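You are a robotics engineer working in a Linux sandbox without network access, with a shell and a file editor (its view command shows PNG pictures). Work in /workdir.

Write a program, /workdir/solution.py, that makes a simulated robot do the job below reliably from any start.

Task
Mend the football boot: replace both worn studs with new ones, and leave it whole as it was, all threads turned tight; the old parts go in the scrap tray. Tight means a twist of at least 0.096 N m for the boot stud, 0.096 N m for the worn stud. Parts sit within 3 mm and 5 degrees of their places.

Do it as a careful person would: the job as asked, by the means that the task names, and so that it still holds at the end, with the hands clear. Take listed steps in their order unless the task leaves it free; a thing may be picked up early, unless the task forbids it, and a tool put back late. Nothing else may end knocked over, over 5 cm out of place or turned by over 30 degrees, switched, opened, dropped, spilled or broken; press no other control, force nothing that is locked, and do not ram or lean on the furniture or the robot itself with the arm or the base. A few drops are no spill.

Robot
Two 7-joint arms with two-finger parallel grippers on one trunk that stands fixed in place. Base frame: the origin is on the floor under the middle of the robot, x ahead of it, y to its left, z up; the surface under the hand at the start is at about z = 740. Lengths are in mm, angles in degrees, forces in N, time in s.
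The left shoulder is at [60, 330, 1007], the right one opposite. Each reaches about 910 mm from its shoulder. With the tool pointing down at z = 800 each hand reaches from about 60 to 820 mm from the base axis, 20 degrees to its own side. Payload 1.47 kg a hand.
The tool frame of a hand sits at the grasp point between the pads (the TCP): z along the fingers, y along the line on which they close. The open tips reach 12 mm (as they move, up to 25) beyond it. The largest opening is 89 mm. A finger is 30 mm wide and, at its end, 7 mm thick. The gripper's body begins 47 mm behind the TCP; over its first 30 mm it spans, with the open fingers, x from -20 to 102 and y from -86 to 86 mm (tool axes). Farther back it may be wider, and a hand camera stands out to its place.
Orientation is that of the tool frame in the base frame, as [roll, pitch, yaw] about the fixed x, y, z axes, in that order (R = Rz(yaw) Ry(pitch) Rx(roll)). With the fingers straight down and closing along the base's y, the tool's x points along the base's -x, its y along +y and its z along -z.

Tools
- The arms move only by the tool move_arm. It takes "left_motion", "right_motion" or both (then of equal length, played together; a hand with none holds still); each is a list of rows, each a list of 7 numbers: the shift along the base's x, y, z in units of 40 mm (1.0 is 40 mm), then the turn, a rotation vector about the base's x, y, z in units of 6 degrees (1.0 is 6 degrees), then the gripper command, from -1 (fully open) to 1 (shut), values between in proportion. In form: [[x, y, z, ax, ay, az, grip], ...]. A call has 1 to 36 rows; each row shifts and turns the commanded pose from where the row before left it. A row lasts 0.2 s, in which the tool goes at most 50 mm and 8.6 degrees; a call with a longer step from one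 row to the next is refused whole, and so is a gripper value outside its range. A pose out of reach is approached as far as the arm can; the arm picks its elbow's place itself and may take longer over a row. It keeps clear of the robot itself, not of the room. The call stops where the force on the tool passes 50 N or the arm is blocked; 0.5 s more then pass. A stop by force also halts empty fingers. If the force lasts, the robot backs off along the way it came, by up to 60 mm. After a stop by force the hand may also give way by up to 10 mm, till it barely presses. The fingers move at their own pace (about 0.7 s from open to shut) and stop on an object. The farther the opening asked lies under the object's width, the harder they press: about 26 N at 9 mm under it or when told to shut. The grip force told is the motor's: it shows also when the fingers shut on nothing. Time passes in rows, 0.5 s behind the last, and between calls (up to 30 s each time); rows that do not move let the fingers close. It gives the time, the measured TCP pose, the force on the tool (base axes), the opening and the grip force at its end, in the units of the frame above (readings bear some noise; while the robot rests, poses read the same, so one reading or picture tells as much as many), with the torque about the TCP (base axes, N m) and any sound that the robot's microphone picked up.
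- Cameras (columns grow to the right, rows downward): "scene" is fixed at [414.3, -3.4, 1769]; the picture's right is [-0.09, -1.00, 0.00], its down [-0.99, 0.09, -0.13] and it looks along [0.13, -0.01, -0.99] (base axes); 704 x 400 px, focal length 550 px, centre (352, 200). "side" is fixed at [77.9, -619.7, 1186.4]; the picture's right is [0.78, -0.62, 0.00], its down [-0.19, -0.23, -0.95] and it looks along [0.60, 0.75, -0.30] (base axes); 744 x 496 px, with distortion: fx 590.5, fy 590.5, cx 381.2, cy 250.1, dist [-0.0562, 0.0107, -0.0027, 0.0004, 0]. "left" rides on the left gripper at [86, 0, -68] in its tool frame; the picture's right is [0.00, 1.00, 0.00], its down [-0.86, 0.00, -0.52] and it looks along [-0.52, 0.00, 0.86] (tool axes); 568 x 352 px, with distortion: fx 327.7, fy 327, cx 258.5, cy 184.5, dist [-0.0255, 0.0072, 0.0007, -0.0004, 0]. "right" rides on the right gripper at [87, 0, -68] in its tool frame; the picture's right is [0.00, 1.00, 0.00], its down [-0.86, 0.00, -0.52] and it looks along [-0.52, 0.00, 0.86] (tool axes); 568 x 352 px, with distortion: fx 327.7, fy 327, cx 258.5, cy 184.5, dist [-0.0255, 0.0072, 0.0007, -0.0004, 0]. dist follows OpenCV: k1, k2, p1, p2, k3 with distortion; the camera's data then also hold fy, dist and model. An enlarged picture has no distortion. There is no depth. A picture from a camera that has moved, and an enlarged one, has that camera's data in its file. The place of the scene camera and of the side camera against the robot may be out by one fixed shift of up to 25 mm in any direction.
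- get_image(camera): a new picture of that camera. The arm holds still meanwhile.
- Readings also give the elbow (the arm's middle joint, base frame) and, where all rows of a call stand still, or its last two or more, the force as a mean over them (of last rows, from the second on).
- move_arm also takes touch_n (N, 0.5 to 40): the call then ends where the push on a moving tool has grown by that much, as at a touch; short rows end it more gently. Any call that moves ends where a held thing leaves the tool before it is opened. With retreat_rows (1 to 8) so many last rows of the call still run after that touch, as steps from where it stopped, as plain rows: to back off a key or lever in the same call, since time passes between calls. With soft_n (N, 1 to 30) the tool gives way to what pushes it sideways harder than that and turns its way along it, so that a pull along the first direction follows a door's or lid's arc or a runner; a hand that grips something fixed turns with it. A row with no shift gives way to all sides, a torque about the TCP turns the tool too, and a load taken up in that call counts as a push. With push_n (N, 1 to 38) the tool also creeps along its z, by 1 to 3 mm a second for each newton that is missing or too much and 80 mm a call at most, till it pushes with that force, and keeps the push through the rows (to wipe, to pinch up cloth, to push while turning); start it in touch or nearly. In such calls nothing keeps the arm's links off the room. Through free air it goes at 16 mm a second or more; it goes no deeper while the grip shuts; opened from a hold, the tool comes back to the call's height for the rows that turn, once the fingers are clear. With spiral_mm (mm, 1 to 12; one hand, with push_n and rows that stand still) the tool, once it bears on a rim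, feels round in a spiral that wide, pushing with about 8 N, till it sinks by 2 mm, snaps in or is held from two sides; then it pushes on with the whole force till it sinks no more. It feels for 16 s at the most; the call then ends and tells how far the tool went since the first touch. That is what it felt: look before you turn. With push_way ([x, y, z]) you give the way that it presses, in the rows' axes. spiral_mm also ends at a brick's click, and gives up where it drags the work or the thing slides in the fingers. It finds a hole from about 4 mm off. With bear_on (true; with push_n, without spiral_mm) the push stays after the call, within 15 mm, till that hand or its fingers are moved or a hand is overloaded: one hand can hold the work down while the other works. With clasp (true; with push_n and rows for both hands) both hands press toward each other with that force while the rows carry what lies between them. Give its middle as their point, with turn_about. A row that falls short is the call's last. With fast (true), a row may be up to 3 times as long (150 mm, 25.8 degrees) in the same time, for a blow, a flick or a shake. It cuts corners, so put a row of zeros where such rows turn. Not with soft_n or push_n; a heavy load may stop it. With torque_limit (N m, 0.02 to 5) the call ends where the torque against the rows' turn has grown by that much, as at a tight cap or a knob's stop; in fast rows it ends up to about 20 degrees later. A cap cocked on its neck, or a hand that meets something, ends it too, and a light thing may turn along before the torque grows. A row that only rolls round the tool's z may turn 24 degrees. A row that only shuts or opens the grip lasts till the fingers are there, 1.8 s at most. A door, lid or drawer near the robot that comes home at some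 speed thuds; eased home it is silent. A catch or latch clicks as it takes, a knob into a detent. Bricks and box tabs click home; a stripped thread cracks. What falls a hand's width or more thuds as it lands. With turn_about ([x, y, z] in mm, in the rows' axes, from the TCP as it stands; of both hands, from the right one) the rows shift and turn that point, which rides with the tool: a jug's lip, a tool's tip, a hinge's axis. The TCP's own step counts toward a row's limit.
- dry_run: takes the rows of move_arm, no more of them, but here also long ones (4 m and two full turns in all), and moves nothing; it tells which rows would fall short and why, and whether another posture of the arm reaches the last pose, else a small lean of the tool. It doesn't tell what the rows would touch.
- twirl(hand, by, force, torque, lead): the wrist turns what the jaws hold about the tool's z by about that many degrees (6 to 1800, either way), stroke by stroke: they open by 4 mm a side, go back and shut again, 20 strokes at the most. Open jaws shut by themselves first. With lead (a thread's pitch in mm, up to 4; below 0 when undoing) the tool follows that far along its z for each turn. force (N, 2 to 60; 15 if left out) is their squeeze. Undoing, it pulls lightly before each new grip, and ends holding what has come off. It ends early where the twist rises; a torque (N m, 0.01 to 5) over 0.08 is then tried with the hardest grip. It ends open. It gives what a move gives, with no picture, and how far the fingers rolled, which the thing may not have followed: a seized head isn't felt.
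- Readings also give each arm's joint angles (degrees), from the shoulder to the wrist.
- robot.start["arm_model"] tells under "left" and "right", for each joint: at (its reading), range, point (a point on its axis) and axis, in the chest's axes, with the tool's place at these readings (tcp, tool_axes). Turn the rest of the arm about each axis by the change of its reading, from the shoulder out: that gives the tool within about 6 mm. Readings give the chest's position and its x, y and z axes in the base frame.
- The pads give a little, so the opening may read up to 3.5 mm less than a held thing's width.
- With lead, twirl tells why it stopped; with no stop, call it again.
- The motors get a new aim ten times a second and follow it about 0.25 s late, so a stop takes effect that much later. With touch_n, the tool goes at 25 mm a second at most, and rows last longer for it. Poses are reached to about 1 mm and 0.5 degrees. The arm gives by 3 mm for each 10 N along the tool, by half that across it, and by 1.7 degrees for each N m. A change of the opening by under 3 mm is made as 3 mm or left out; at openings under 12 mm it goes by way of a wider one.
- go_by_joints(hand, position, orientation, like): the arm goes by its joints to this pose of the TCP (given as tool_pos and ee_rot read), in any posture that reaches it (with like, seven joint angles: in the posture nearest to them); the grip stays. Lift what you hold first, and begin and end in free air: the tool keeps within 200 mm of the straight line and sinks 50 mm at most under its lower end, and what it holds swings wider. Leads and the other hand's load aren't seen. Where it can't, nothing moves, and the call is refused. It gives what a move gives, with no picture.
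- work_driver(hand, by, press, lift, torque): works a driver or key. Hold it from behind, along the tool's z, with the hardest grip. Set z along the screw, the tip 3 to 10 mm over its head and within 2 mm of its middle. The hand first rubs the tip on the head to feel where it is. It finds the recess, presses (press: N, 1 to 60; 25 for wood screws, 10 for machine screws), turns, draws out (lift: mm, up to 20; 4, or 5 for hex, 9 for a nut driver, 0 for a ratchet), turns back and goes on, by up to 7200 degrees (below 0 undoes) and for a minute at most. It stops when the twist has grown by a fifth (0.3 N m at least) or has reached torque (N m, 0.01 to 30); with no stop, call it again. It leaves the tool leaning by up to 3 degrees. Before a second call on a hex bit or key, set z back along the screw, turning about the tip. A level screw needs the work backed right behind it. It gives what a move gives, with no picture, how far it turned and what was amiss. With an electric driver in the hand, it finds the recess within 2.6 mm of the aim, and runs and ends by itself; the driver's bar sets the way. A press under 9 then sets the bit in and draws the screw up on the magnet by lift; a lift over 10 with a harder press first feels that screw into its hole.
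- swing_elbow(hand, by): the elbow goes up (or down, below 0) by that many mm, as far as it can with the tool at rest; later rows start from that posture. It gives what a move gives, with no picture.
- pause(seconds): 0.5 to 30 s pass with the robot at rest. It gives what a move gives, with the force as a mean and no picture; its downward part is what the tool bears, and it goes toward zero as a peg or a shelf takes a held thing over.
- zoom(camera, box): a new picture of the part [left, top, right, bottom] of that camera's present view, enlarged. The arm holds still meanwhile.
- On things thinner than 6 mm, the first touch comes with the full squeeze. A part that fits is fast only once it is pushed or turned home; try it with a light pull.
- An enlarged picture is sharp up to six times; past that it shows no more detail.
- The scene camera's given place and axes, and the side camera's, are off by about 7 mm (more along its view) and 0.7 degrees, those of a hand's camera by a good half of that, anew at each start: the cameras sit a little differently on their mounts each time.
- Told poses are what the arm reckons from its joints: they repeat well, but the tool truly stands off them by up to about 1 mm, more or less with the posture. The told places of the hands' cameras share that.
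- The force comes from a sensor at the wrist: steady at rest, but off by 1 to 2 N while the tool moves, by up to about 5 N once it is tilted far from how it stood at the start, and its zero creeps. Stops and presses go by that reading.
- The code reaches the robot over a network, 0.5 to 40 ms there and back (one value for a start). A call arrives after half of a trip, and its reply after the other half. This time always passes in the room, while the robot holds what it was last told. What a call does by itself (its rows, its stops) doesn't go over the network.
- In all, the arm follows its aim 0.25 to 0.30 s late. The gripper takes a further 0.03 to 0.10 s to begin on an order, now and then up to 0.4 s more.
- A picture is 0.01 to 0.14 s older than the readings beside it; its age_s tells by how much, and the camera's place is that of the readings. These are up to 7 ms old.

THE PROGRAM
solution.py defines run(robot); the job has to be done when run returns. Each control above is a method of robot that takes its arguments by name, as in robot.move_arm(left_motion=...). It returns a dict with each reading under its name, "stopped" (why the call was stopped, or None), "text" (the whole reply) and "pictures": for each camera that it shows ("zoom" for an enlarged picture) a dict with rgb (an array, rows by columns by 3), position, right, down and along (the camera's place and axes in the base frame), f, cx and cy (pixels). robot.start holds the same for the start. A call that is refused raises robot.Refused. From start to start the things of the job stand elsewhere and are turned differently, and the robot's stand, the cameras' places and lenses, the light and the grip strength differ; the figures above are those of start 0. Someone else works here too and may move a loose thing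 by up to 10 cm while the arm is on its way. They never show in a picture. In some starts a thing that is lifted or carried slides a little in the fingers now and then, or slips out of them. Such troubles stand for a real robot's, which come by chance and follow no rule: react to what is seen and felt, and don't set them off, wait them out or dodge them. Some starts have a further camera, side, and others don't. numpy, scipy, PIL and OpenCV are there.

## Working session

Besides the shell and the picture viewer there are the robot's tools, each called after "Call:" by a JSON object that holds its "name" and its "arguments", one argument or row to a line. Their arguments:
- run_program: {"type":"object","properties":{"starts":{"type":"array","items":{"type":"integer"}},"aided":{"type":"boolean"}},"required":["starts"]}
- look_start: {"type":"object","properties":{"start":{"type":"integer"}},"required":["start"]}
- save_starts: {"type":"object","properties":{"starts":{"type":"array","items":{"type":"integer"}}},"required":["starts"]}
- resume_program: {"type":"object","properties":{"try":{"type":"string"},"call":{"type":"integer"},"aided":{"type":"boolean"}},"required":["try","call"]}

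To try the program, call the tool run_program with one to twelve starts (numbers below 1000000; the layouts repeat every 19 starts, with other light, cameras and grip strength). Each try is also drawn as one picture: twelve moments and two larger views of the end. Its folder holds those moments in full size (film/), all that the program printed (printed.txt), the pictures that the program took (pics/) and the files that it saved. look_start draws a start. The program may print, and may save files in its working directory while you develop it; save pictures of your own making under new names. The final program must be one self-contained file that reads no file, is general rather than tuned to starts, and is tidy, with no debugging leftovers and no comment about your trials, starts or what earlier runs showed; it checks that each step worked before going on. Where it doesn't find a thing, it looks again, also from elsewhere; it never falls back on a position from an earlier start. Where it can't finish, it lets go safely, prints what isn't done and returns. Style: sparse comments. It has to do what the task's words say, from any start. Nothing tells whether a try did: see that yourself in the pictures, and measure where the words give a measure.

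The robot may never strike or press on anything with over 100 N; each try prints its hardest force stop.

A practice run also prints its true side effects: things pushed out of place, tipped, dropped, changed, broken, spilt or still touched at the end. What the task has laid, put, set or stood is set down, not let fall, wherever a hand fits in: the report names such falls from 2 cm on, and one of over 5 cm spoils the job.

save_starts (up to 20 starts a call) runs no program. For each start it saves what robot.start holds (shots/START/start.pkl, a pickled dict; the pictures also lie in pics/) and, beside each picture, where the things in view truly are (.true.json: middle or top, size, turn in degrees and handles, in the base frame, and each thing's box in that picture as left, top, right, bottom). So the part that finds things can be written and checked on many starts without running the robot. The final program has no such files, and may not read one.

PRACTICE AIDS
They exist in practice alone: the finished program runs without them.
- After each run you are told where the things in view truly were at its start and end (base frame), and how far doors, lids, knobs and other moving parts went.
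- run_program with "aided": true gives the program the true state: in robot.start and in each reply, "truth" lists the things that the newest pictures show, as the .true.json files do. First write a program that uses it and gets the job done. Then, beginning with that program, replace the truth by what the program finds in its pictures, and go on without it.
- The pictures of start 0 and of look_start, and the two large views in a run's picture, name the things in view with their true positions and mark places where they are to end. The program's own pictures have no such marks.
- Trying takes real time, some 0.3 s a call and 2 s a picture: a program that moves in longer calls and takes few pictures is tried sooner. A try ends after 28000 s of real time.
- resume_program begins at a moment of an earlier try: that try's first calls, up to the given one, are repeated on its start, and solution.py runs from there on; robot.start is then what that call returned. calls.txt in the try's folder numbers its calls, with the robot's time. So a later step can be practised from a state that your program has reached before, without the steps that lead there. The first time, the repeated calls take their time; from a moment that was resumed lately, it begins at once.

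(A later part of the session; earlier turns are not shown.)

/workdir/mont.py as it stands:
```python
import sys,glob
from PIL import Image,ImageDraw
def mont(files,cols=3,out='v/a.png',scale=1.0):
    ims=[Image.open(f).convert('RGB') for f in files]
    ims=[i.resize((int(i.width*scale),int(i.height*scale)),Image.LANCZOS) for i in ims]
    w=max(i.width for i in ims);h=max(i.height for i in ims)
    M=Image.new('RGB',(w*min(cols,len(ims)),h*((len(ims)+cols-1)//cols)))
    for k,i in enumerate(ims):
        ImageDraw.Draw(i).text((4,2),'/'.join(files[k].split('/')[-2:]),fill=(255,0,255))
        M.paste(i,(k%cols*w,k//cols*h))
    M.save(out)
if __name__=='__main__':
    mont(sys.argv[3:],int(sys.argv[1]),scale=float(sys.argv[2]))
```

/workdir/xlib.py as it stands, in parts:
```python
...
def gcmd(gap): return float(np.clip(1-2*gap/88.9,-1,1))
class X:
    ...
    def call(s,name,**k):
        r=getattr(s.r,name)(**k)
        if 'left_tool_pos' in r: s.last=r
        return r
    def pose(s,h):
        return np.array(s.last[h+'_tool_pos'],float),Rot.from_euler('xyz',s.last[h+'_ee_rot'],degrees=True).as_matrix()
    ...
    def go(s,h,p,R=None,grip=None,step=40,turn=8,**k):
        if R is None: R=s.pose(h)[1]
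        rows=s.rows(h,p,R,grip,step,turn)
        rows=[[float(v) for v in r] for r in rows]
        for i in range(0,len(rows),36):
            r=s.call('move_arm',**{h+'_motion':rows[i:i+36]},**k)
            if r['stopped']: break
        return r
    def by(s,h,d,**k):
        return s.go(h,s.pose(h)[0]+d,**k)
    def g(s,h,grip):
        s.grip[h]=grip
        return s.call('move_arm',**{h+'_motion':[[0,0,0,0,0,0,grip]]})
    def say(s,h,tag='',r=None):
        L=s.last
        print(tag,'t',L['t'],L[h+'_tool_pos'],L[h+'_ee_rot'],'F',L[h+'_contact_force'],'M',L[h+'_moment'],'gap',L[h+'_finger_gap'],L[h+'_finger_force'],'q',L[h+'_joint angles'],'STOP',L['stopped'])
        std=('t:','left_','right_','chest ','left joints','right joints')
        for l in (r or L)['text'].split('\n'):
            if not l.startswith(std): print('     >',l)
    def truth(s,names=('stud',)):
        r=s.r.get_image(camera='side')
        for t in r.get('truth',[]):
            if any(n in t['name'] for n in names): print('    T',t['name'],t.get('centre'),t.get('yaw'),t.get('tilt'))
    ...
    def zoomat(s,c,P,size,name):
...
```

Call:
{"name": "run_program", "arguments": {
  "starts": [0],
  "aided": true
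}}

```text
start 0: the program ran to its end; ended at 148 s after 31 calls; force stops 0; side effects: none; picture: runs/004_start0/film.png
truly, at the start (base frame, mm): boot stud middle [647.0, -283.0, 749.0], turned -146.0 degrees; boot stud middle [629.0, 98.0, 899.0], turned -90.0 degrees; boot stud middle [577.0, -27.0, 899.0], turned -90.0 degrees; boot stud middle [638.0, -168.0, 748.0], turned -4.0 degrees; boot stud middle [584.0, -83.0, 899.0], turned -90.0 degrees; boot stud middle [640.0, -83.0, 899.0], turned -90.0 degrees; worn stud middle [586.0, 98.0, 896.0], turned -90.0 degrees; worn stud middle [639.0, -27.0, 896.0], turned -90.0 degrees; scrap tray top [635.0, 245.0, 744.0], turned -120.0 degrees; football boot middle [608.0, 1.0, 816.0], turned -90.0 degrees
truly, at the end (base frame, mm): boot stud middle [647.0, -283.0, 749.0], turned -146.0 degrees; boot stud middle [629.0, 98.0, 899.0], turned -90.0 degrees; boot stud middle [577.0, -27.0, 899.0], turned -90.0 degrees; boot stud middle [638.0, -168.0, 748.0], turned -4.0 degrees; boot stud middle [584.0, -83.0, 899.0], turned -90.0 degrees; boot stud middle [640.0, -83.0, 899.0], turned -90.0 degrees; worn stud middle [586.0, 98.0, 900.0], turned 39.0 degrees; worn stud middle [639.0, -27.0, 896.0], turned -90.0 degrees; scrap tray top [635.0, 245.0, 744.0], turned -120.0 degrees; football boot middle [608.0, 1.0, 816.0], turned -90.0 degrees; scrap tray middle [635.0, 245.0, 752.0], turned -120.0 degrees; boot stud leaflet middle [834.0, -61.0, 873.0], turned -95.0 degrees; stud block middle [619.0, -227.0, 749.0], turned -94.0 degrees
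3, 0.0, 0.8] M [0.0, 0.02, 0.0] gap 16.9 0.0 q [46.0, 8.7, -17.3, 146.6, 6.0, 25.4, -156.5] STOP stopped in row 7 (left hand): the force on the tool changed by as much as was asked; the commanded pose now lies on the row's line, as far along as the tool got
     > stopped in row 7 (left hand): the force on the tool changed by as much as was asked; the commanded pose now lies on the row's line, as far along as the tool got
tilt t 7.8 [400.1, 149.6, 790.0] [-179.9, 44.9, 179.9] F [-0.5, 0.0, 0.8] M [0.02, 0.0, 0.0] gap 16.9 0.0 q [54.1, 0.8, -19.8, 156.7, -124.5, 28.4, -26.2] STOP None
touch45 t 13.1 [400.7, 149.6, 768.0] [179.9, 45.0, 179.8] F [0.0, 0.0, 0.2] M [0.01, -0.02, 0.0] gap 16.9 0.1 q [54.2, 6.4, -18.5, 155.1, -128.7, 29.8, -19.0] STOP stopped in row 24 (left hand): the force on the tool changed by as much as was asked; the commanded pose now lies on the row's line, as far along as the tool got
     > stopped in row 24 (left hand): the force on the tool changed by as much as was asked; the commanded pose now lies on the row's line, as far along as the tool got
 t 17.2 [586.7, 97.8, 949.6] [-179.9, 0.2, -179.9] F [0.4, 0.2, -0.4] M [-0.02, 0.06, -0.01] gap 29.6 0.0 q [59.6, 27.2, -44.6, 92.0, 20.2, 68.8, -169.0] STOP None
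down t 18.7 [586.1, 98.7, 919.8] [-179.8, 0.3, -179.8] F [0.1, 0.1, 0.9] M [0.0, 0.01, -0.01] gap 29.6 0.0 q [59.0, 28.3, -43.1, 95.3, 21.1, 64.4, -169.6] STOP None
grip t 20.1 [586.0, 98.0, 920.2] [-179.8, 0.4, -179.8] F [0.2, -1.6, 0.7] M [-0.04, -0.01, 0.01] gap 19.5 25.8 q [59.1, 28.3, -43.1, 95.3, 21.1, 64.4, -169.6] STOP None
twirl t 51.4 [586.7, 97.4, 920.9] [-179.9, 0.1, -29.4] F [-0.3, -0.1, 0.5] M [0.02, -0.05, 0.0] gap 29.1 0.1 q [59.4, 29.0, -43.9, 94.4, 21.6, 65.5, -19.3] STOP None
     > fingers rolled: -360.0
     > strokes: 4
    T worn stud [586.0, 98.0, 897.0] -149.0 0
    T worn stud [639.0, -27.0, 896.0] -90.0 0
twirl t 75.3 [586.4, 97.7, 921.9] [-179.8, -0.2, 150.7] F [0.2, -0.1, 0.5] M [0.02, 0.03, 0.01] gap 26.0 0.1 q [69.5, 36.4, -59.4, 93.3, 33.1, 69.9, 153.7] STOP None
     > fingers rolled: -360.0
     > strokes: 3
    T worn stud [586.0, 98.0, 898.0] -149.0 0
    T worn stud [639.0, -27.0, 896.0] -90.0 0
twirl t 147.7 [586.2, 97.7, 924.5] [-179.4, 0.3, 159.7] F [0.2, 0.4, 0.4] M [-0.06, 0.03, 0.02] gap 26.0 0.0 q [46.6, 24.2, -27.5, 95.2, 12.9, 63.4, 175.1] STOP None
     > fingers rolled: -910.0
     > strokes: 6
    T worn stud [586.0, 98.0, 900.0] 39.0 0
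    T worn stud [639.0, -27.0, 896.0] -90.0 0
```

```bash
cd /workdir; head -4 runs/004_start0/printed.txt; cat runs/004_start0/calls.txt | tr '\n' ';'; python3 mont.py 3 0.85 runs/004_start0/z*.png
```

```text
above table t 2.6 [400.6, 149.9, 800.8] [179.9, -0.3, -180.0] F [0.0, -0.4, 0.6] M [0.05, -0.01, -0.01] gap 16.9 0.0 q [46.8, 2.4, -18.9, 145.9, 1.5, 32.2, -153.2] STOP None
 t 3.4 [399.4, 150.0, 769.9] [179.9, -0.3, -180.0] F [-0.2, 0.0, 0.1] M [0.02, -0.02, 0.01] gap 16.9 0.1 q [46.3, 7.8, -17.6, 146.6, 5.3, 26.4, -155.9] STOP None
touch t 5.2 [399.9, 149.9, 765.0] [179.9, -0.2, -180.0] F [0.3, 0.0, 0.8] M [0.0, 0.02, 0.0] gap 16.9 0.0 q [46.0, 8.7, -17.3, 146.6, 6.0, 25.4, -156.5] STOP stopped in row 7 (left hand): the force on the tool changed by as much as was asked; the commanded pose now lies on the row's line, as far along as the tool got
     > stopped in row 7 (left hand): the force on the tool changed by as much as was asked; the commanded pose now lies on the row's line, as far along as the tool got
1 2.6 s move_arm;2 3.4 s move_arm;3 5.2 s move_arm;4 5.9 s move_arm;5 7.8 s move_arm;6 13.1 s move_arm;7 13.8 s move_arm;8 15.7 s move_arm;9 17.2 s move_arm;10 17.2 s get_image;11 17.2 s zoom;12 18.7 s move_arm;13 18.7 s get_image;14 18.8 s zoom;15 18.9 s zoom;16 20.1 s move_arm;17 20.1 s get_image;18 20.1 s zoom;19 51.4 s twirl;20 51.5 s get_image;21 51.5 s get_image;22 51.5 s zoom;23 75.3 s twirl;24 75.3 s get_image;25 75.4 s get_image;26 75.4 s zoom;27 147.7 s twirl;28 147.7 s get_image;29 147.7 s get_image;30 147.7 s zoom;31 147.8 s zoom;
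```

View /workdir/v/a.png

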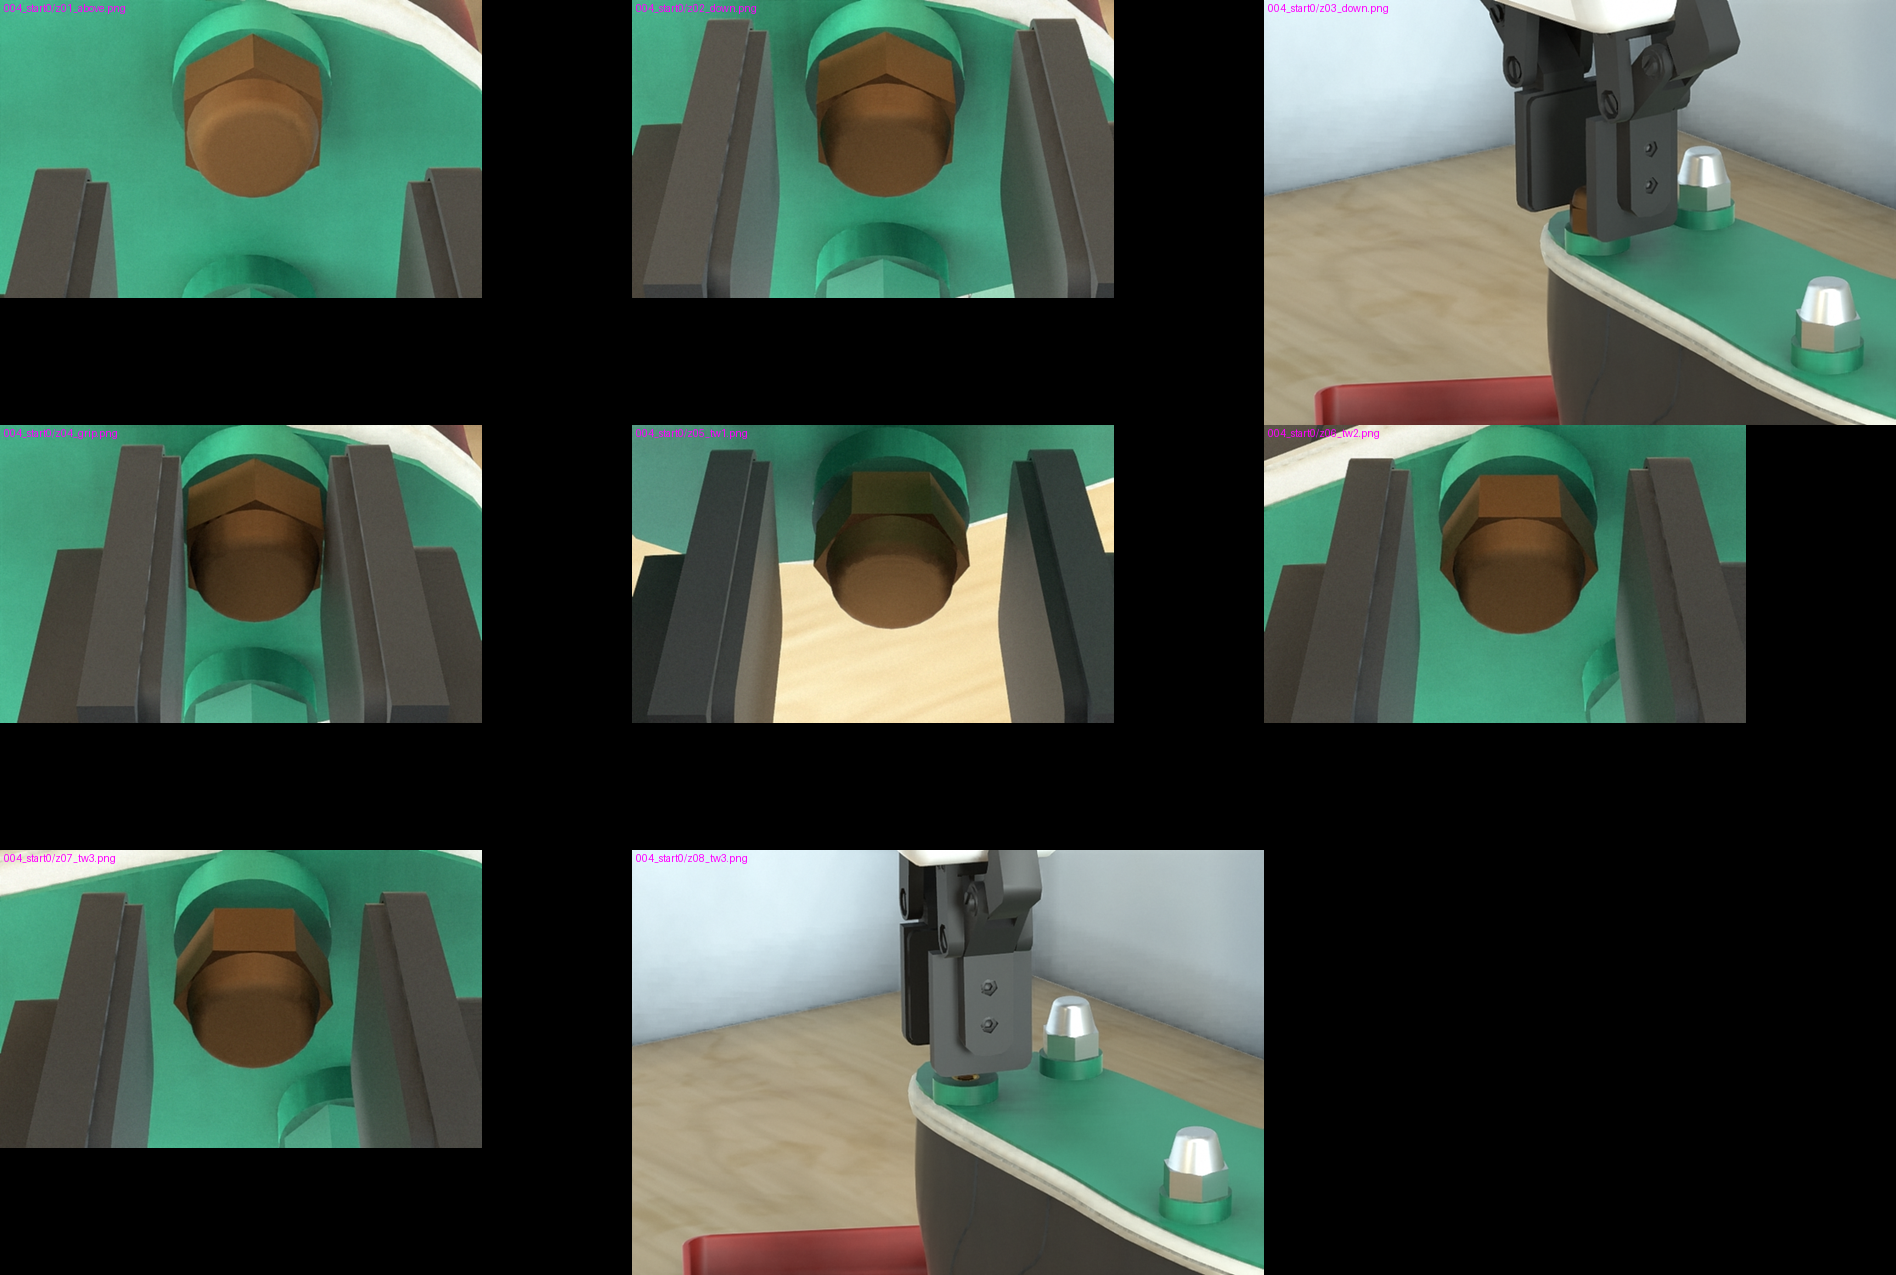

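```bash
cd /workdir; cat > e2.py <<'E'
def run(robot):
    x=X(robot); h='left'
    t=time.time()
    r=x.call('twirl',hand=h,by=-720,lead=-0.8); x.say(h,'twirl'); print('real',time.time()-t)
    x.grip[h]=1.
    x.truth(('worn',))
    x.zoomat('left',[586,98,900],60,'off')
    p,R=x.pose(h)
    x.by(h,[0,0,25],step=10); x.say(h,'up'); x.truth(('worn',))
    x.zoomat('side',[586,98,905],150,'up')
    x.zoomat('left',[586,98,905],70,'up')
    x.zoomat('left',[586,98,893],30,'hole')
    x.go(h,p+[0,0,5],R); x.say(h,'back')
    x.by(h,[0,0,-10],step=0.7,touch_n=2); x.say(h,'touch'); x.truth(('worn',))
    x.call('pause',seconds=1); x.say(h,'pause')
    x.zoomat('side',[586,98,905],150,'set')
    x.g(h,gcmd(30)); x.call('pause',seconds=1); x.truth(('worn',))
    x.zoomat('left',[586,98,900],60,'released')
    x.by(h,[0,0,30],step=10); x.truth(('worn',))
    x.zoomat('side',[586,98,905],150,'released')
    print('real',time.time()-t)
E
cat xlib.py e2.py > solution.py
```

```text
(no output)
```

Call:
{"name": "resume_program", "arguments": {
  "try": "004_start0",
  "call": 27,
  "aided": true
}}

```text
start 0: the program ran to its end; ended at 202 s after 27 calls; force stops 0; side effects: none; picture: runs/005_start0/film.png
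truly, at the start (base frame, mm): boot stud middle [647.0, -283.0, 749.0], turned -146.0 degrees; boot stud middle [629.0, 98.0, 899.0], turned -90.0 degrees; boot stud middle [577.0, -27.0, 899.0], turned -90.0 degrees; boot stud middle [638.0, -168.0, 748.0], turned -4.0 degrees; boot stud middle [584.0, -83.0, 899.0], turned -90.0 degrees; boot stud middle [640.0, -83.0, 899.0], turned -90.0 degrees; worn stud middle [586.0, 98.0, 896.0], turned -90.0 degrees; worn stud middle [639.0, -27.0, 896.0], turned -90.0 degrees; scrap tray top [635.0, 245.0, 744.0], turned -120.0 degrees; football boot middle [608.0, 1.0, 816.0], turned -90.0 degrees
truly, at the end (base frame, mm): boot stud middle [647.0, -283.0, 749.0], turned -146.0 degrees; boot stud middle [629.0, 98.0, 899.0], turned -90.0 degrees; boot stud middle [577.0, -27.0, 899.0], turned -90.0 degrees; boot stud middle [638.0, -168.0, 748.0], turned -4.0 degrees; boot stud middle [584.0, -83.0, 899.0], turned -90.0 degrees; boot stud middle [640.0, -83.0, 899.0], turned -90.0 degrees; worn stud middle [586.0, 98.0, 901.0], turned -160.0 degrees; worn stud middle [639.0, -27.0, 896.0], turned -90.0 degrees; scrap tray top [635.0, 245.0, 744.0], turned -120.0 degrees; football boot middle [608.0, 1.0, 816.0], turned -90.0 degrees; scrap tray middle [635.0, 245.0, 752.0], turned -120.0 degrees; boot stud leaflet middle [834.0, -61.0, 873.0], turned -95.0 degrees; stud block middle [619.0, -227.0, 749.0], turned -94.0 degrees
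twirl t 190.1 [585.9, 97.3, 930.6] [-179.7, 0.5, 139.8] F [0.2, 0.1, 0.0] M [-0.04, 0.03, 0.0] gap 16.9 25.9 q [38.6, 22.4, -17.7, 94.9, 7.9, 63.5, 158.5] STOP it has come off its thread and is still held
     > fingers rolled: -520.0
     > strokes: 4
     > stopped: it has come off its thread and is still held
real 65.7125289440155
    T worn stud [586.0, 98.0, 906.0] -160.0 1
    T worn stud [639.0, -27.0, 896.0] -90.0 0
up t 191.5 [586.7, 97.5, 955.7] [-179.8, 0.5, 139.8] F [0.3, 0.3, -0.1] M [-0.04, 0.04, 0.0] gap 16.9 26.2 q [38.5, 21.4, -17.8, 92.2, 7.4, 67.1, 158.8] STOP None
    T worn stud [587.0, 98.0, 931.0] -160.0 1
    T worn stud [639.0, -27.0, 896.0] -90.0 0
back t 192.8 [584.9, 97.8, 936.3] [-179.8, 0.6, 139.8] F [0.3, -0.1, 0.6] M [0.02, 0.04, 0.01] gap 16.9 26.3 q [38.6, 21.9, -17.6, 94.8, 7.7, 64.0, 158.6] STOP None
touch t 196.4 [585.8, 97.6, 925.6] [-179.8, 0.5, 139.8] F [0.7, 0.3, 0.3] M [-0.02, 0.04, 0.01] gap 16.9 25.6 q [38.5, 22.6, -17.5, 95.4, 7.9, 62.8, 158.5] STOP stopped in row 15 (left hand): the force on the tool changed by as much as was asked; the commanded pose now lies on the row's line, as far along as the tool got
     > stopped in row 15 (left hand): the force on the tool changed by as much as was asked; the commanded pose now lies on the row's line, as far along as the tool got
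    T worn stud [586.0, 98.0, 901.0] -160.0 0
    T worn stud [639.0, -27.0, 896.0] -90.0 0
pause t 197.9 [585.8, 97.6, 925.6] [-179.8, 0.5, 139.8] F [0.7, 0.3, 0.2] M [-0.02, 0.08, 0.0] gap 16.9 26.1 q [38.5, 22.6, -17.5, 95.4, 7.9, 62.7, 158.5] STOP None
    T worn stud [586.0, 98.0, 901.0] -160.0 0
    T worn stud [639.0, -27.0, 896.0] -90.0 0
    T worn stud [586.0, 98.0, 901.0] -160.0 0
    T worn stud [639.0, -27.0, 896.0] -90.0 0
real 105.24271845817566
```

```bash
cd /workdir; python3 mont.py 3 0.85 runs/005_start0/z*.png
```

```text
(no output)
```

View /workdir/v/a.png

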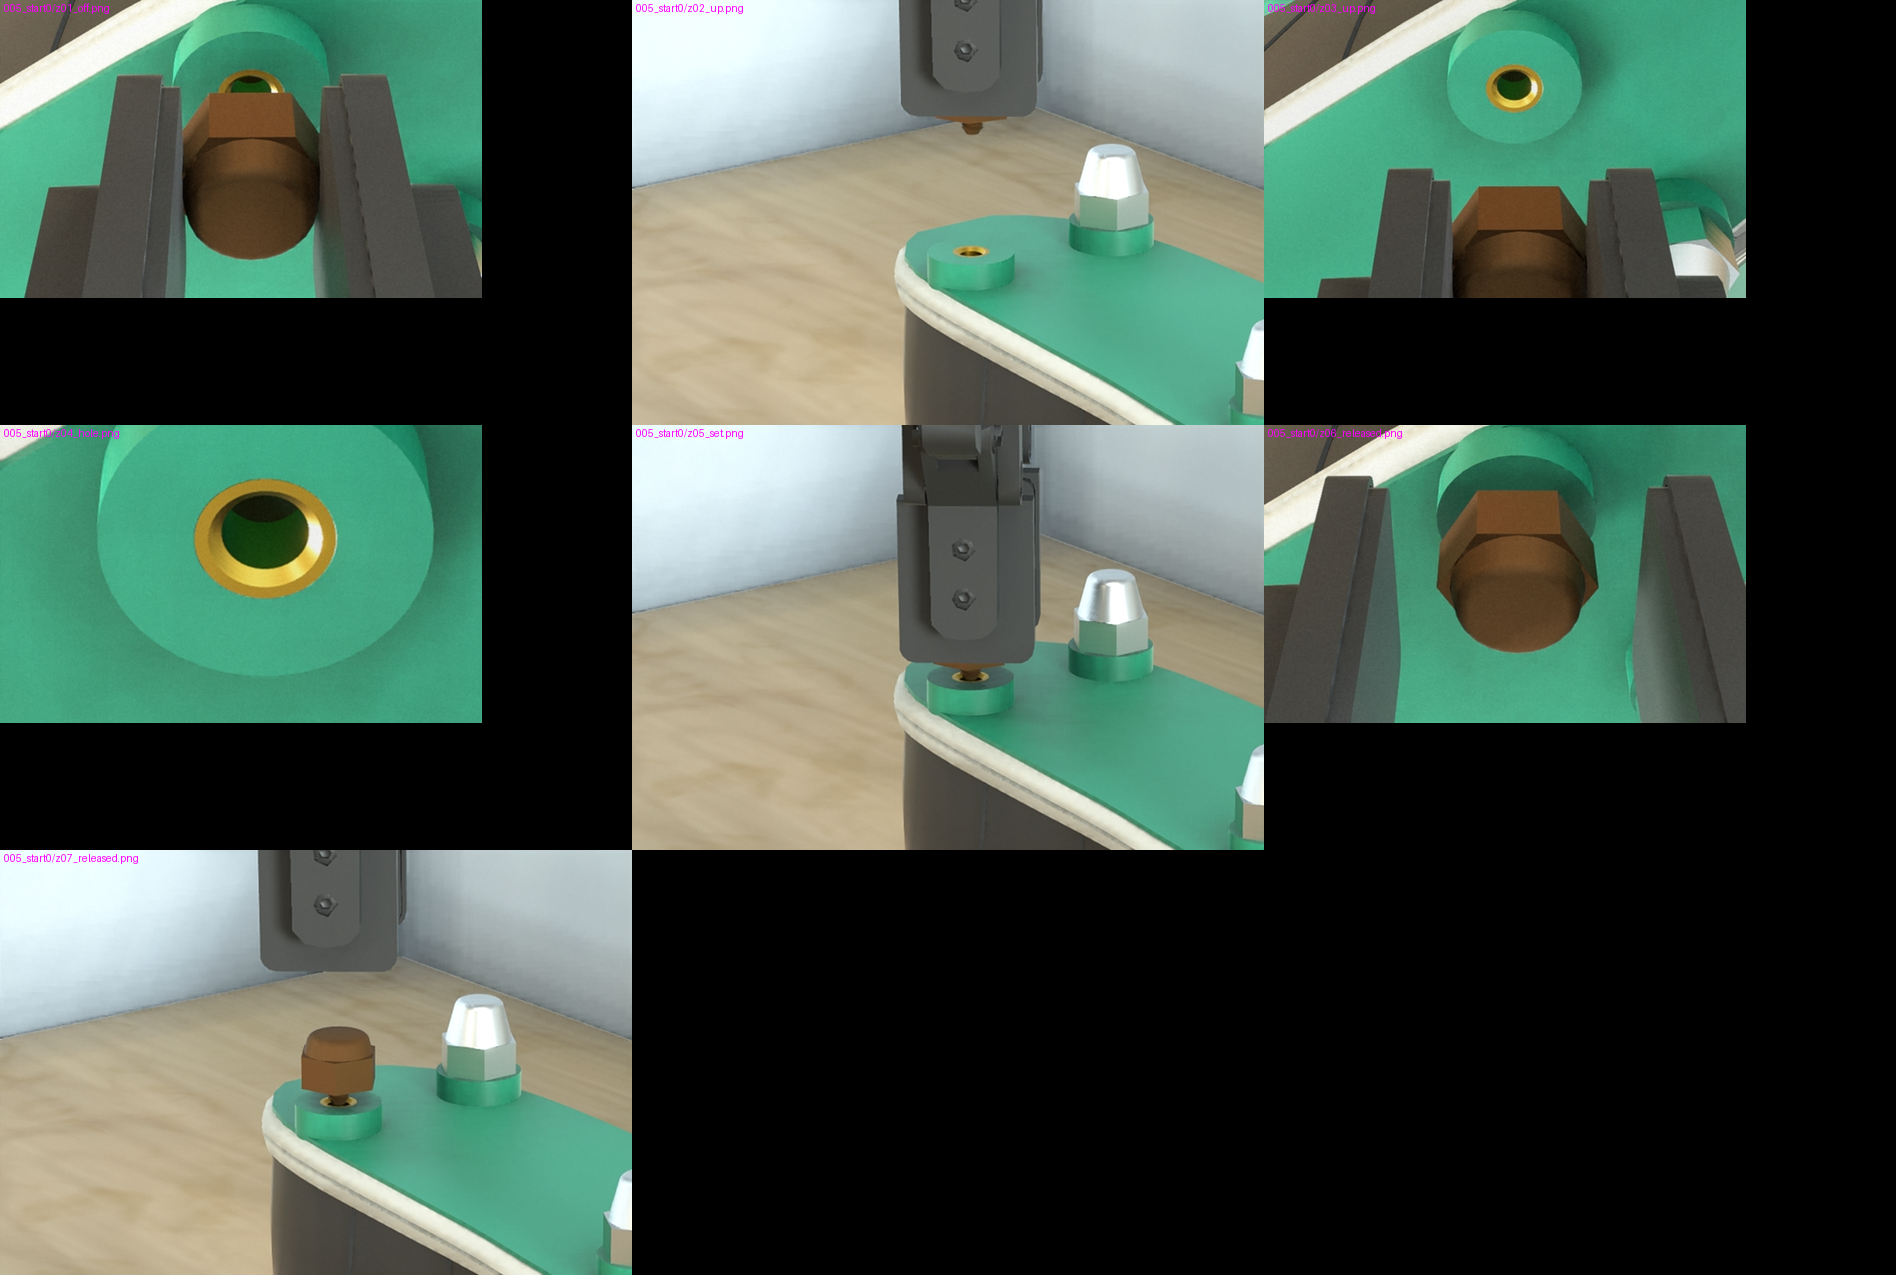

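```bash
cd /workdir; cat runs/005_start0/calls.txt | tr '\n' ';'; cat > e3.py <<'E'
def run(robot):
    x=X(robot); h='left'
    t=time.time()
    x.grip[h]=1.
    p0,R=x.pose(h); p0=np.array([585.9,97.6,925.6])
    x.say(h,'begin')
    for d in (7,3,2,1,0):
        x.go(h,p0+[d,0,4],R,step=10); x.go(h,p0+[d,0,2],R); x.say(h,'  over')
        x.by(h,[0,0,-5],step=0.5,touch_n=4); x.say(h,f'touch {d}')
        x.call('move_arm',left_motion=[[0,0,0,0,0,0,1]]*5,push_n=6); x.say(h,f'push {d}')
        x.by(h,[0,0,3],step=0.5,touch_n=6); x.say(h,f'pull {d}')
    print('real',time.time()-t)
E
cat xlib.py e3.py > solution.py
```

```text
1 2.6 s move_arm;2 3.4 s move_arm;3 5.2 s move_arm;4 5.9 s move_arm;5 7.8 s move_arm;6 13.1 s move_arm;7 13.8 s move_arm;8 15.7 s move_arm;9 17.2 s move_arm;10 17.2 s get_image;11 17.2 s zoom;12 18.7 s move_arm;13 18.7 s get_image;14 18.8 s zoom;15 18.9 s zoom;16 20.1 s move_arm;17 20.1 s get_image;18 20.1 s zoom;19 51.4 s twirl;20 51.5 s get_image;21 51.5 s get_image;22 51.5 s zoom;23 75.3 s twirl;24 75.3 s get_image;25 75.4 s get_image;26 75.4 s zoom;27 147.7 s twirl;28 190.1 s twirl;29 190.1 s get_image;30 190.2 s get_image;31 190.2 s zoom;32 191.5 s move_arm;33 191.5 s get_image;34 191.5 s get_image;35 191.5 s zoom;36 191.7 s get_image;37 191.8 s zoom;38 191.9 s get_image;39 191.9 s zoom;40 192.8 s move_arm;41 196.4 s move_arm;42 196.4 s get_image;43 197.9 s pause;44 197.9 s get_image;45 198.0 s zoom;46 199.1 s move_arm;47 200.6 s pause;48 200.6 s get_image;49 200.7 s get_image;50 200.7 s zoom;51 202.0 s move_arm;52 202.0 s get_image;53 202.0 s get_image;54 202.0 s zoom;
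```

Call:
{"name": "resume_program", "arguments": {
  "try": "005_start0",
  "call": 32,
  "aided": true
}}

```text
start 0: the program ran to its end; ended at 227 s after 25 calls; force stops 0; side effects: worn stud0 is still touched; picture: runs/006_start0/film.png
truly, at the start (base frame, mm): boot stud middle [647.0, -283.0, 749.0], turned -146.0 degrees; boot stud middle [629.0, 98.0, 899.0], turned -90.0 degrees; boot stud middle [577.0, -27.0, 899.0], turned -90.0 degrees; boot stud middle [638.0, -168.0, 748.0], turned -4.0 degrees; boot stud middle [584.0, -83.0, 899.0], turned -90.0 degrees; boot stud middle [640.0, -83.0, 899.0], turned -90.0 degrees; worn stud middle [586.0, 98.0, 896.0], turned -90.0 degrees; worn stud middle [639.0, -27.0, 896.0], turned -90.0 degrees; scrap tray top [635.0, 245.0, 744.0], turned -120.0 degrees; football boot middle [608.0, 1.0, 816.0], turned -90.0 degrees
truly, at the end (base frame, mm): boot stud middle [647.0, -283.0, 749.0], turned -146.0 degrees; boot stud middle [629.0, 99.0, 899.0], turned -90.0 degrees; boot stud middle [577.0, -26.0, 899.0], turned -90.0 degrees; boot stud middle [638.0, -168.0, 748.0], turned -4.0 degrees; boot stud middle [584.0, -82.0, 899.0], turned -90.0 degrees; boot stud middle [640.0, -82.0, 899.0], turned -90.0 degrees; worn stud middle [586.0, 99.0, 901.0], turned -160.0 degrees; worn stud middle [639.0, -26.0, 896.0], turned -90.0 degrees; scrap tray top [635.0, 245.0, 744.0], turned -120.0 degrees; football boot middle [608.0, 1.0, 816.0], turned -90.0 degrees; scrap tray middle [635.0, 245.0, 752.0], turned -120.0 degrees; boot stud leaflet middle [834.0, -61.0, 873.0], turned -95.0 degrees; stud block middle [619.0, -227.0, 749.0], turned -94.0 degrees
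 2 t 212.3 [587.0, 97.1, 925.4] [-179.7, 0.4, 139.8] F [-3.8, 0.8, 1.5] M [-0.04, 0.08, 0.0] gap 16.9 25.5 q [38.4, 22.9, -17.5, 94.9, 8.0, 63.0, 158.4] STOP stopped in row 2 (left hand): the force on the tool changed by as much as was asked; the commanded pose now lies on the row's line, as far along as the tool got
     > stopped in row 2 (left hand): the force on the tool changed by as much as was asked; the commanded pose now lies on the row's line, as far along as the tool got
  over t 215.4 [588.1, 98.6, 929.9] [-179.7, 0.5, 139.8] F [0.0, 0.3, -0.3] M [-0.05, 0.0, 0.0] gap 16.9 25.8 q [38.2, 22.8, -17.5, 94.5, 7.9, 63.5, 158.3] STOP None
touch 1 t 217.7 [586.8, 97.6, 925.8] [-179.7, 0.4, 139.7] F [-0.5, 0.0, 0.6] M [-0.05, -0.02, 0.01] gap 16.9 26.0 q [38.3, 22.9, -17.4, 95.0, 8.0, 63.0, 158.3] STOP stopped in row 9 (left hand): the force on the tool changed by as much as was asked; the commanded pose now lies on the row's line, as far along as the tool got
     > stopped in row 9 (left hand): the force on the tool changed by as much as was asked; the commanded pose now lies on the row's line, as far along as the tool got
push 1 t 219.2 [586.7, 97.5, 925.8] [-179.9, 0.5, 139.7] F [-4.3, 0.7, 5.0] M [-0.05, 0.15, 0.03] gap 16.9 26.1 q [38.4, 22.8, -17.4, 95.1, 7.8, 62.8, 158.4] STOP None
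pull 1 t 221.0 [586.7, 97.6, 925.8] [-179.8, 0.4, 139.6] F [-2.6, -0.7, 0.9] M [-0.11, 0.06, 0.03] gap 16.9 25.6 q [38.3, 22.8, -17.4, 95.0, 7.9, 62.9, 158.3] STOP None
  over t 222.5 [586.1, 97.9, 927.8] [-179.8, 0.4, 139.7] F [0.6, 0.0, 0.2] M [-0.05, 0.02, 0.01] gap 16.9 25.7 q [38.4, 22.6, -17.5, 95.1, 7.8, 63.1, 158.4] STOP None
touch 0 t 224.0 [586.4, 97.9, 925.8] [-179.8, 0.4, 139.7] F [0.5, 0.0, 0.5] M [-0.04, 0.03, 0.0] gap 16.9 25.9 q [38.4, 22.7, -17.5, 95.2, 7.8, 62.9, 158.4] STOP stopped in row 5 (left hand): the force on the tool changed by as much as was asked; the commanded pose now lies on the row's line, as far along as the tool got
     > stopped in row 5 (left hand): the force on the tool changed by as much as was asked; the commanded pose now lies on the row's line, as far along as the tool got
push 0 t 225.6 [586.4, 97.9, 925.7] [-179.8, 0.5, 139.7] F [-2.8, 1.3, 6.5] M [0.01, 0.09, 0.01] gap 16.9 26.0 q [38.4, 22.7, -17.5, 95.2, 7.8, 62.9, 158.3] STOP None
pull 0 t 227.3 [586.4, 97.9, 925.7] [-179.8, 0.4, 139.7] F [-0.5, 0.3, 2.7] M [-0.01, 0.01, 0.01] gap 16.9 26.2 q [38.4, 22.7, -17.4, 95.2, 7.8, 62.9, 158.4] STOP None
real 43.85195279121399
```

```bash
cd /workdir; grep -v '     >' runs/006_start0/printed.txt | sed 's/ q \[.*STOP/ STOP/' | cut -c1-170
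```

```text
begin t 191.5 [586.6, 97.5, 955.8] [-179.8, 0.5, 139.8] F [0.3, 0.3, -0.1] M [-0.04, 0.04, 0.0] gap 16.9 26.1 STOP None
  over t 193.4 [593.0, 97.1, 927.2] [-179.7, 0.5, 139.8] F [0.2, 0.5, 0.2] M [-0.08, 0.02, 0.02] gap 16.9 26.2 STOP None
touch 7 t 196.1 [593.3, 96.9, 925.8] [-179.7, 0.5, 139.8] F [-0.1, 0.7, 1.0] M [-0.1, -0.03, 0.01] gap 16.9 26.1 STOP stopped in row 10 (left hand): the force on the tool
push 7 t 197.6 [593.8, 96.8, 925.6] [-179.8, 0.6, 139.8] F [-1.8, 1.2, 6.4] M [-0.03, 0.07, 0.01] gap 16.9 26.2 STOP None
pull 7 t 199.4 [593.2, 96.8, 925.7] [-179.8, 0.6, 139.8] F [1.1, 0.3, 2.7] M [-0.06, -0.03, 0.01] gap 16.9 25.7 STOP None
  over t 200.9 [589.2, 96.9, 928.5] [-179.8, 0.5, 139.8] F [0.1, 0.3, 0.1] M [-0.05, 0.02, 0.0] gap 16.9 25.2 STOP None
touch 3 t 203.4 [589.2, 96.7, 925.5] [-179.8, 0.6, 139.8] F [-0.8, 0.8, 4.0] M [-0.06, 0.03, 0.0] gap 16.9 25.8 STOP None
push 3 t 205.0 [589.7, 96.6, 925.4] [-179.8, 0.6, 139.8] F [-1.8, 1.1, 6.4] M [-0.03, 0.06, 0.0] gap 16.9 26.1 STOP None
pull 3 t 206.7 [589.5, 96.7, 925.5] [-179.8, 0.5, 139.8] F [-0.3, 0.4, 3.0] M [-0.03, 0.02, 0.0] gap 16.9 25.6 STOP None
  over t 208.2 [587.3, 97.1, 927.0] [-179.7, 0.5, 139.8] F [-3.9, -0.3, 2.6] M [0.29, 0.74, 0.03] gap 16.9 25.8 STOP None
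touch 2 t 209.7 [587.0, 97.1, 925.4] [-179.7, 0.4, 139.8] F [-3.4, 0.5, 0.7] M [-0.02, 0.09, 0.0] gap 16.9 26.4 STOP stopped in row 5 (left hand): the force on the tool c
push 2 t 211.3 [587.0, 97.2, 925.4] [-179.6, 0.5, 139.8] F [-5.9, 0.6, 6.4] M [-0.01, 0.16, 0.02] gap 16.9 25.3 STOP None
pull 2 t 212.3 [587.0, 97.1, 925.4] [-179.7, 0.4, 139.8] F [-3.8, 0.8, 1.5] M [-0.04, 0.08, 0.0] gap 16.9 25.5 STOP stopped in row 2 (left hand): the force on the tool ch
  over t 215.4 [588.1, 98.6, 929.9] [-179.7, 0.5, 139.8] F [0.0, 0.3, -0.3] M [-0.05, 0.0, 0.0] gap 16.9 25.8 STOP None
touch 1 t 217.7 [586.8, 97.6, 925.8] [-179.7, 0.4, 139.7] F [-0.5, 0.0, 0.6] M [-0.05, -0.02, 0.01] gap 16.9 26.0 STOP stopped in row 9 (left hand): the force on the tool
push 1 t 219.2 [586.7, 97.5, 925.8] [-179.9, 0.5, 139.7] F [-4.3, 0.7, 5.0] M [-0.05, 0.15, 0.03] gap 16.9 26.1 STOP None
pull 1 t 221.0 [586.7, 97.6, 925.8] [-179.8, 0.4, 139.6] F [-2.6, -0.7, 0.9] M [-0.11, 0.06, 0.03] gap 16.9 25.6 STOP None
  over t 222.5 [586.1, 97.9, 927.8] [-179.8, 0.4, 139.7] F [0.6, 0.0, 0.2] M [-0.05, 0.02, 0.01] gap 16.9 25.7 STOP None
touch 0 t 224.0 [586.4, 97.9, 925.8] [-179.8, 0.4, 139.7] F [0.5, 0.0, 0.5] M [-0.04, 0.03, 0.0] gap 16.9 25.9 STOP stopped in row 5 (left hand): the force on the tool ch
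push 0 t 225.6 [586.4, 97.9, 925.7] [-179.8, 0.5, 139.7] F [-2.8, 1.3, 6.5] M [0.01, 0.09, 0.01] gap 16.9 26.0 STOP None
pull 0 t 227.3 [586.4, 97.9, 925.7] [-179.8, 0.4, 139.7] F [-0.5, 0.3, 2.7] M [-0.01, 0.01, 0.01] gap 16.9 26.2 STOP None
real 43.85195279121399
```

```bash
cd /workdir; cat > e4.py <<'E'
def run(robot):
    x=X(robot); h='left'
    t=time.time()
    x.grip[h]=1.
    x.say(h,'begin')
    for k in range(4):
        r=x.call('twirl',hand=h,by=1800,lead=0.8,torque=0.05); x.say(h,'twirl'); print('real',time.time()-t)
        x.truth(('worn',))
        if r['stopped']: break
    x.g(h,1.); x.say(h,'grip')
    for k in range(30):
        r=x.call('move_arm',left_motion=[[0,0,0,0,0,-0.5,1]]+[[0,0,0,0,0,0,1]]*3)
        print(r[h+'_ee_rot'][2],r[h+'_moment'][2],r[h+'_finger_gap'],r[h+'_contact_force'],[l for l in r['text'].split('\n') if 'sound' in l or 'crack' in l])
        if k%5==4: x.truth(('worn','football'))
    print('real',time.time()-t)
E
cat xlib.py e4.py > solution.py
```

```text
(no output)
```

Call:
{"name": "resume_program", "arguments": {
  "try": "005_start0",
  "call": 43,
  "aided": true
}}

```text
start 0: the program ran to its end; ended at 365 s after 41 calls; force stops 0; side effects: worn stud0 is still touched; picture: runs/007_start0/film.png
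truly, at the start (base frame, mm): boot stud middle [647.0, -283.0, 749.0], turned -146.0 degrees; boot stud middle [629.0, 98.0, 899.0], turned -90.0 degrees; boot stud middle [577.0, -27.0, 899.0], turned -90.0 degrees; boot stud middle [638.0, -168.0, 748.0], turned -4.0 degrees; boot stud middle [584.0, -83.0, 899.0], turned -90.0 degrees; boot stud middle [640.0, -83.0, 899.0], turned -90.0 degrees; worn stud middle [586.0, 98.0, 896.0], turned -90.0 degrees; worn stud middle [639.0, -27.0, 896.0], turned -90.0 degrees; scrap tray top [635.0, 245.0, 744.0], turned -120.0 degrees; football boot middle [608.0, 1.0, 816.0], turned -90.0 degrees
truly, at the end (base frame, mm): boot stud middle [647.0, -283.0, 749.0], turned -146.0 degrees; boot stud middle [629.0, 98.0, 899.0], turned -90.0 degrees; boot stud middle [577.0, -27.0, 899.0], turned -90.0 degrees; boot stud middle [638.0, -168.0, 748.0], turned -4.0 degrees; boot stud middle [584.0, -83.0, 899.0], turned -90.0 degrees; boot stud middle [640.0, -83.0, 899.0], turned -90.0 degrees; worn stud middle [586.0, 98.0, 896.0], turned -72.0 degrees; worn stud middle [639.0, -27.0, 896.0], turned -90.0 degrees; scrap tray top [635.0, 245.0, 744.0], turned -120.0 degrees; football boot middle [608.0, 1.0, 816.0], turned -90.0 degrees; scrap tray middle [635.0, 245.0, 752.0], turned -120.0 degrees; boot stud leaflet middle [834.0, -61.0, 873.0], turned -95.0 degrees; stud block middle [619.0, -227.0, 749.0], turned -94.0 degrees
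 -55.1] F [0.2, 0.2, 0.0] M [-0.05, 0.04, 0.0] gap 26.0 0.1 q [11.5, 23.0, 14.0, 94.8, -4.6, 63.2, -28.5] STOP the twist at the wrist rose to the torque asked for
     > fingers rolled: 818.0
     > strokes: 7
     > stopped: the twist at the wrist rose to the torque asked for
real 111.86705279350281
    T worn stud [586.0, 98.0, 896.0] -55.0 0
    T worn stud [639.0, -27.0, 896.0] -90.0 0
grip t 324.4 [585.8, 98.4, 922.1] [178.6, -0.3, -55.1] F [0.4, 0.4, 0.2] M [-0.07, 0.06, 0.0] gap 16.9 26.3 q [11.5, 23.0, 14.0, 94.8, -4.6, 63.3, -28.5] STOP None
-57.9 0.11 16.9 [0.3, -0.1, 0.4] []
-61.0 0.08 17.2 [0.1, 0.0, 0.3] []
-63.6 0.15 17.2 [-0.1, 0.0, 0.6] []
-66.7 0.17 17.2 [0.1, 0.0, 0.2] []
-69.8 0.17 17.2 [0.2, 0.3, 0.2] []
    T worn stud [586.0, 98.0, 896.0] -69.0 0
    T worn stud [639.0, -27.0, 896.0] -90.0 0
    T football boot [608.0, 1.0, 816.0] -90.0 0
-72.5 0.17 17.2 [0.4, 0.1, 0.4] []
-75.3 0.27 17.7 [0.1, 0.5, 0.2] []
-78.4 0.33 17.9 [-0.2, 0.0, 0.3] []
-81.5 0.32 18.5 [-0.5, 0.4, 0.5] []
-84.5 0.29 18.7 [-0.3, 0.4, 0.2] []
    T worn stud [586.0, 98.0, 896.0] -72.0 0
    T worn stud [639.0, -27.0, 896.0] -90.0 0
    T football boot [608.0, 1.0, 816.0] -90.0 0
-87.3 0.28 18.7 [-0.1, 0.2, -0.1] []
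-90.4 0.23 19.2 [-0.2, 0.2, 0.3] []
-93.8 0.22 19.2 [0.2, 0.1, 0.3] []
-96.5 0.18 19.5 [0.2, 0.5, 0.2] []
-99.8 0.14 19.5 [2.7, -0.2, 0.3] []
    T worn stud [586.0, 98.0, 896.0] -71.0 0
    T worn stud [639.0, -27.0, 896.0] -90.0 0
    T football boot [608.0, 1.0, 816.0] -90.0 0
-102.6 0.14 19.5 [3.0, 0.4, 0.2] []
-105.8 0.12 19.5 [4.0, 0.5, 0.2] []
-108.8 0.08 19.2 [2.9, 1.1, 0.4] []
-112.1 0.05 19.2 [3.2, -0.3, 0.5] []
-115.0 0.02 18.7 [3.6, -0.1, 0.5] []
    T worn stud [586.0, 98.0, 896.0] -71.0 0
    T worn stud [639.0, -27.0, 896.0] -90.0 0
    T football boot [608.0, 1.0, 816.0] -90.0 0
-118.1 -0.01 18.7 [4.1, 0.2, 0.1] []
-121.1 -0.02 18.5 [3.5, 0.1, 0.1] []
-124.2 -0.08 17.9 [3.2, 0.5, 1.3] []
-127.4 -0.14 17.7 [3.6, -1.2, 1.3] []
-130.1 0.02 17.2 [4.1, -1.6, 0.5] []
    T worn stud [586.0, 98.0, 896.0] -71.0 0
    T worn stud [639.0, -27.0, 896.0] -90.0 0
    T football boot [608.0, 1.0, 816.0] -90.0 0
-132.7 0.22 17.2 [3.6, -1.3, 1.2] []
-135.5 0.3 17.7 [4.4, -1.7, 0.2] []
-138.5 0.27 17.9 [3.2, -1.5, 1.0] []
-141.3 0.32 18.5 [2.8, -1.6, 1.0] []
-144.7 0.29 18.7 [3.3, -1.5, 1.1] []
    T worn stud [586.0, 98.0, 896.0] -72.0 0
    T worn stud [639.0, -27.0, 896.0] -90.0 0
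    T football boot [608.0, 1.0, 816.0] -90.0 0
real 174.6477701663971
```

```bash
cd /workdir; cat > pr.sh <<'E'
d=${1:-$(ls -d runs/* | tail -1)}
grep -v '     > stopped in' $d/printed.txt | sed 's/ q \[.*STOP/ STOP/' | cut -c1-${2:-170}
E
sh pr.sh
```

```text
begin t 197.9 [585.9, 97.6, 925.9] [-179.8, 0.5, 139.8] F [0.7, 0.3, 0.2] M [-0.02, 0.08, 0.0] gap 16.9 25.8 STOP None
twirl t 259.2 [586.0, 97.7, 923.4] [-179.4, -0.2, -170.9] F [0.1, 0.1, 0.4] M [-0.02, 0.0, 0.01] gap 26.0 0.1 STOP None
     > fingers rolled: 1210.0
     > strokes: 7
real 54.39496421813965
    T worn stud [586.0, 98.0, 898.0] 70.0 0
    T worn stud [639.0, -27.0, 896.0] -90.0 0
twirl t 323.3 [585.8, 98.4, 922.1] [178.7, -0.3, -55.1] F [0.2, 0.2, 0.0] M [-0.05, 0.04, 0.0] gap 26.0 0.1 STOP the twist at the wrist rose to the torque asked for
     > fingers rolled: 818.0
     > strokes: 7
     > stopped: the twist at the wrist rose to the torque asked for
real 111.86705279350281
    T worn stud [586.0, 98.0, 896.0] -55.0 0
    T worn stud [639.0, -27.0, 896.0] -90.0 0
grip t 324.4 [585.8, 98.4, 922.1] [178.6, -0.3, -55.1] F [0.4, 0.4, 0.2] M [-0.07, 0.06, 0.0] gap 16.9 26.3 STOP None
-57.9 0.11 16.9 [0.3, -0.1, 0.4] []
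-61.0 0.08 17.2 [0.1, 0.0, 0.3] []
-63.6 0.15 17.2 [-0.1, 0.0, 0.6] []
-66.7 0.17 17.2 [0.1, 0.0, 0.2] []
-69.8 0.17 17.2 [0.2, 0.3, 0.2] []
    T worn stud [586.0, 98.0, 896.0] -69.0 0
    T worn stud [639.0, -27.0, 896.0] -90.0 0
    T football boot [608.0, 1.0, 816.0] -90.0 0
-72.5 0.17 17.2 [0.4, 0.1, 0.4] []
-75.3 0.27 17.7 [0.1, 0.5, 0.2] []
-78.4 0.33 17.9 [-0.2, 0.0, 0.3] []
-81.5 0.32 18.5 [-0.5, 0.4, 0.5] []
-84.5 0.29 18.7 [-0.3, 0.4, 0.2] []
    T worn stud [586.0, 98.0, 896.0] -72.0 0
    T worn stud [639.0, -27.0, 896.0] -90.0 0
    T football boot [608.0, 1.0, 816.0] -90.0 0
-87.3 0.28 18.7 [-0.1, 0.2, -0.1] []
-90.4 0.23 19.2 [-0.2, 0.2, 0.3] []
-93.8 0.22 19.2 [0.2, 0.1, 0.3] []
-96.5 0.18 19.5 [0.2, 0.5, 0.2] []
-99.8 0.14 19.5 [2.7, -0.2, 0.3] []
    T worn stud [586.0, 98.0, 896.0] -71.0 0
    T worn stud [639.0, -27.0, 896.0] -90.0 0
    T football boot [608.0, 1.0, 816.0] -90.0 0
-102.6 0.14 19.5 [3.0, 0.4, 0.2] []
-105.8 0.12 19.5 [4.0, 0.5, 0.2] []
-108.8 0.08 19.2 [2.9, 1.1, 0.4] []
-112.1 0.05 19.2 [3.2, -0.3, 0.5] []
-115.0 0.02 18.7 [3.6, -0.1, 0.5] []
    T worn stud [586.0, 98.0, 896.0] -71.0 0
    T worn stud [639.0, -27.0, 896.0] -90.0 0
    T football boot [608.0, 1.0, 816.0] -90.0 0
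-118.1 -0.01 18.7 [4.1, 0.2, 0.1] []
-121.1 -0.02 18.5 [3.5, 0.1, 0.1] []
-124.2 -0.08 17.9 [3.2, 0.5, 1.3] []
-127.4 -0.14 17.7 [3.6, -1.2, 1.3] []
-130.1 0.02 17.2 [4.1, -1.6, 0.5] []
    T worn stud [586.0, 98.0, 896.0] -71.0 0
    T worn stud [639.0, -27.0, 896.0] -90.0 0
    T football boot [608.0, 1.0, 816.0] -90.0 0
-132.7 0.22 17.2 [3.6, -1.3, 1.2] []
-135.5 0.3 17.7 [4.4, -1.7, 0.2] []
-138.5 0.27 17.9 [3.2, -1.5, 1.0] []
-141.3 0.32 18.5 [2.8, -1.6, 1.0] []
-144.7 0.29 18.7 [3.3, -1.5, 1.1] []
    T worn stud [586.0, 98.0, 896.0] -72.0 0
    T worn stud [639.0, -27.0, 896.0] -90.0 0
    T football boot [608.0, 1.0, 816.0] -90.0 0
real 174.6477701663971
```

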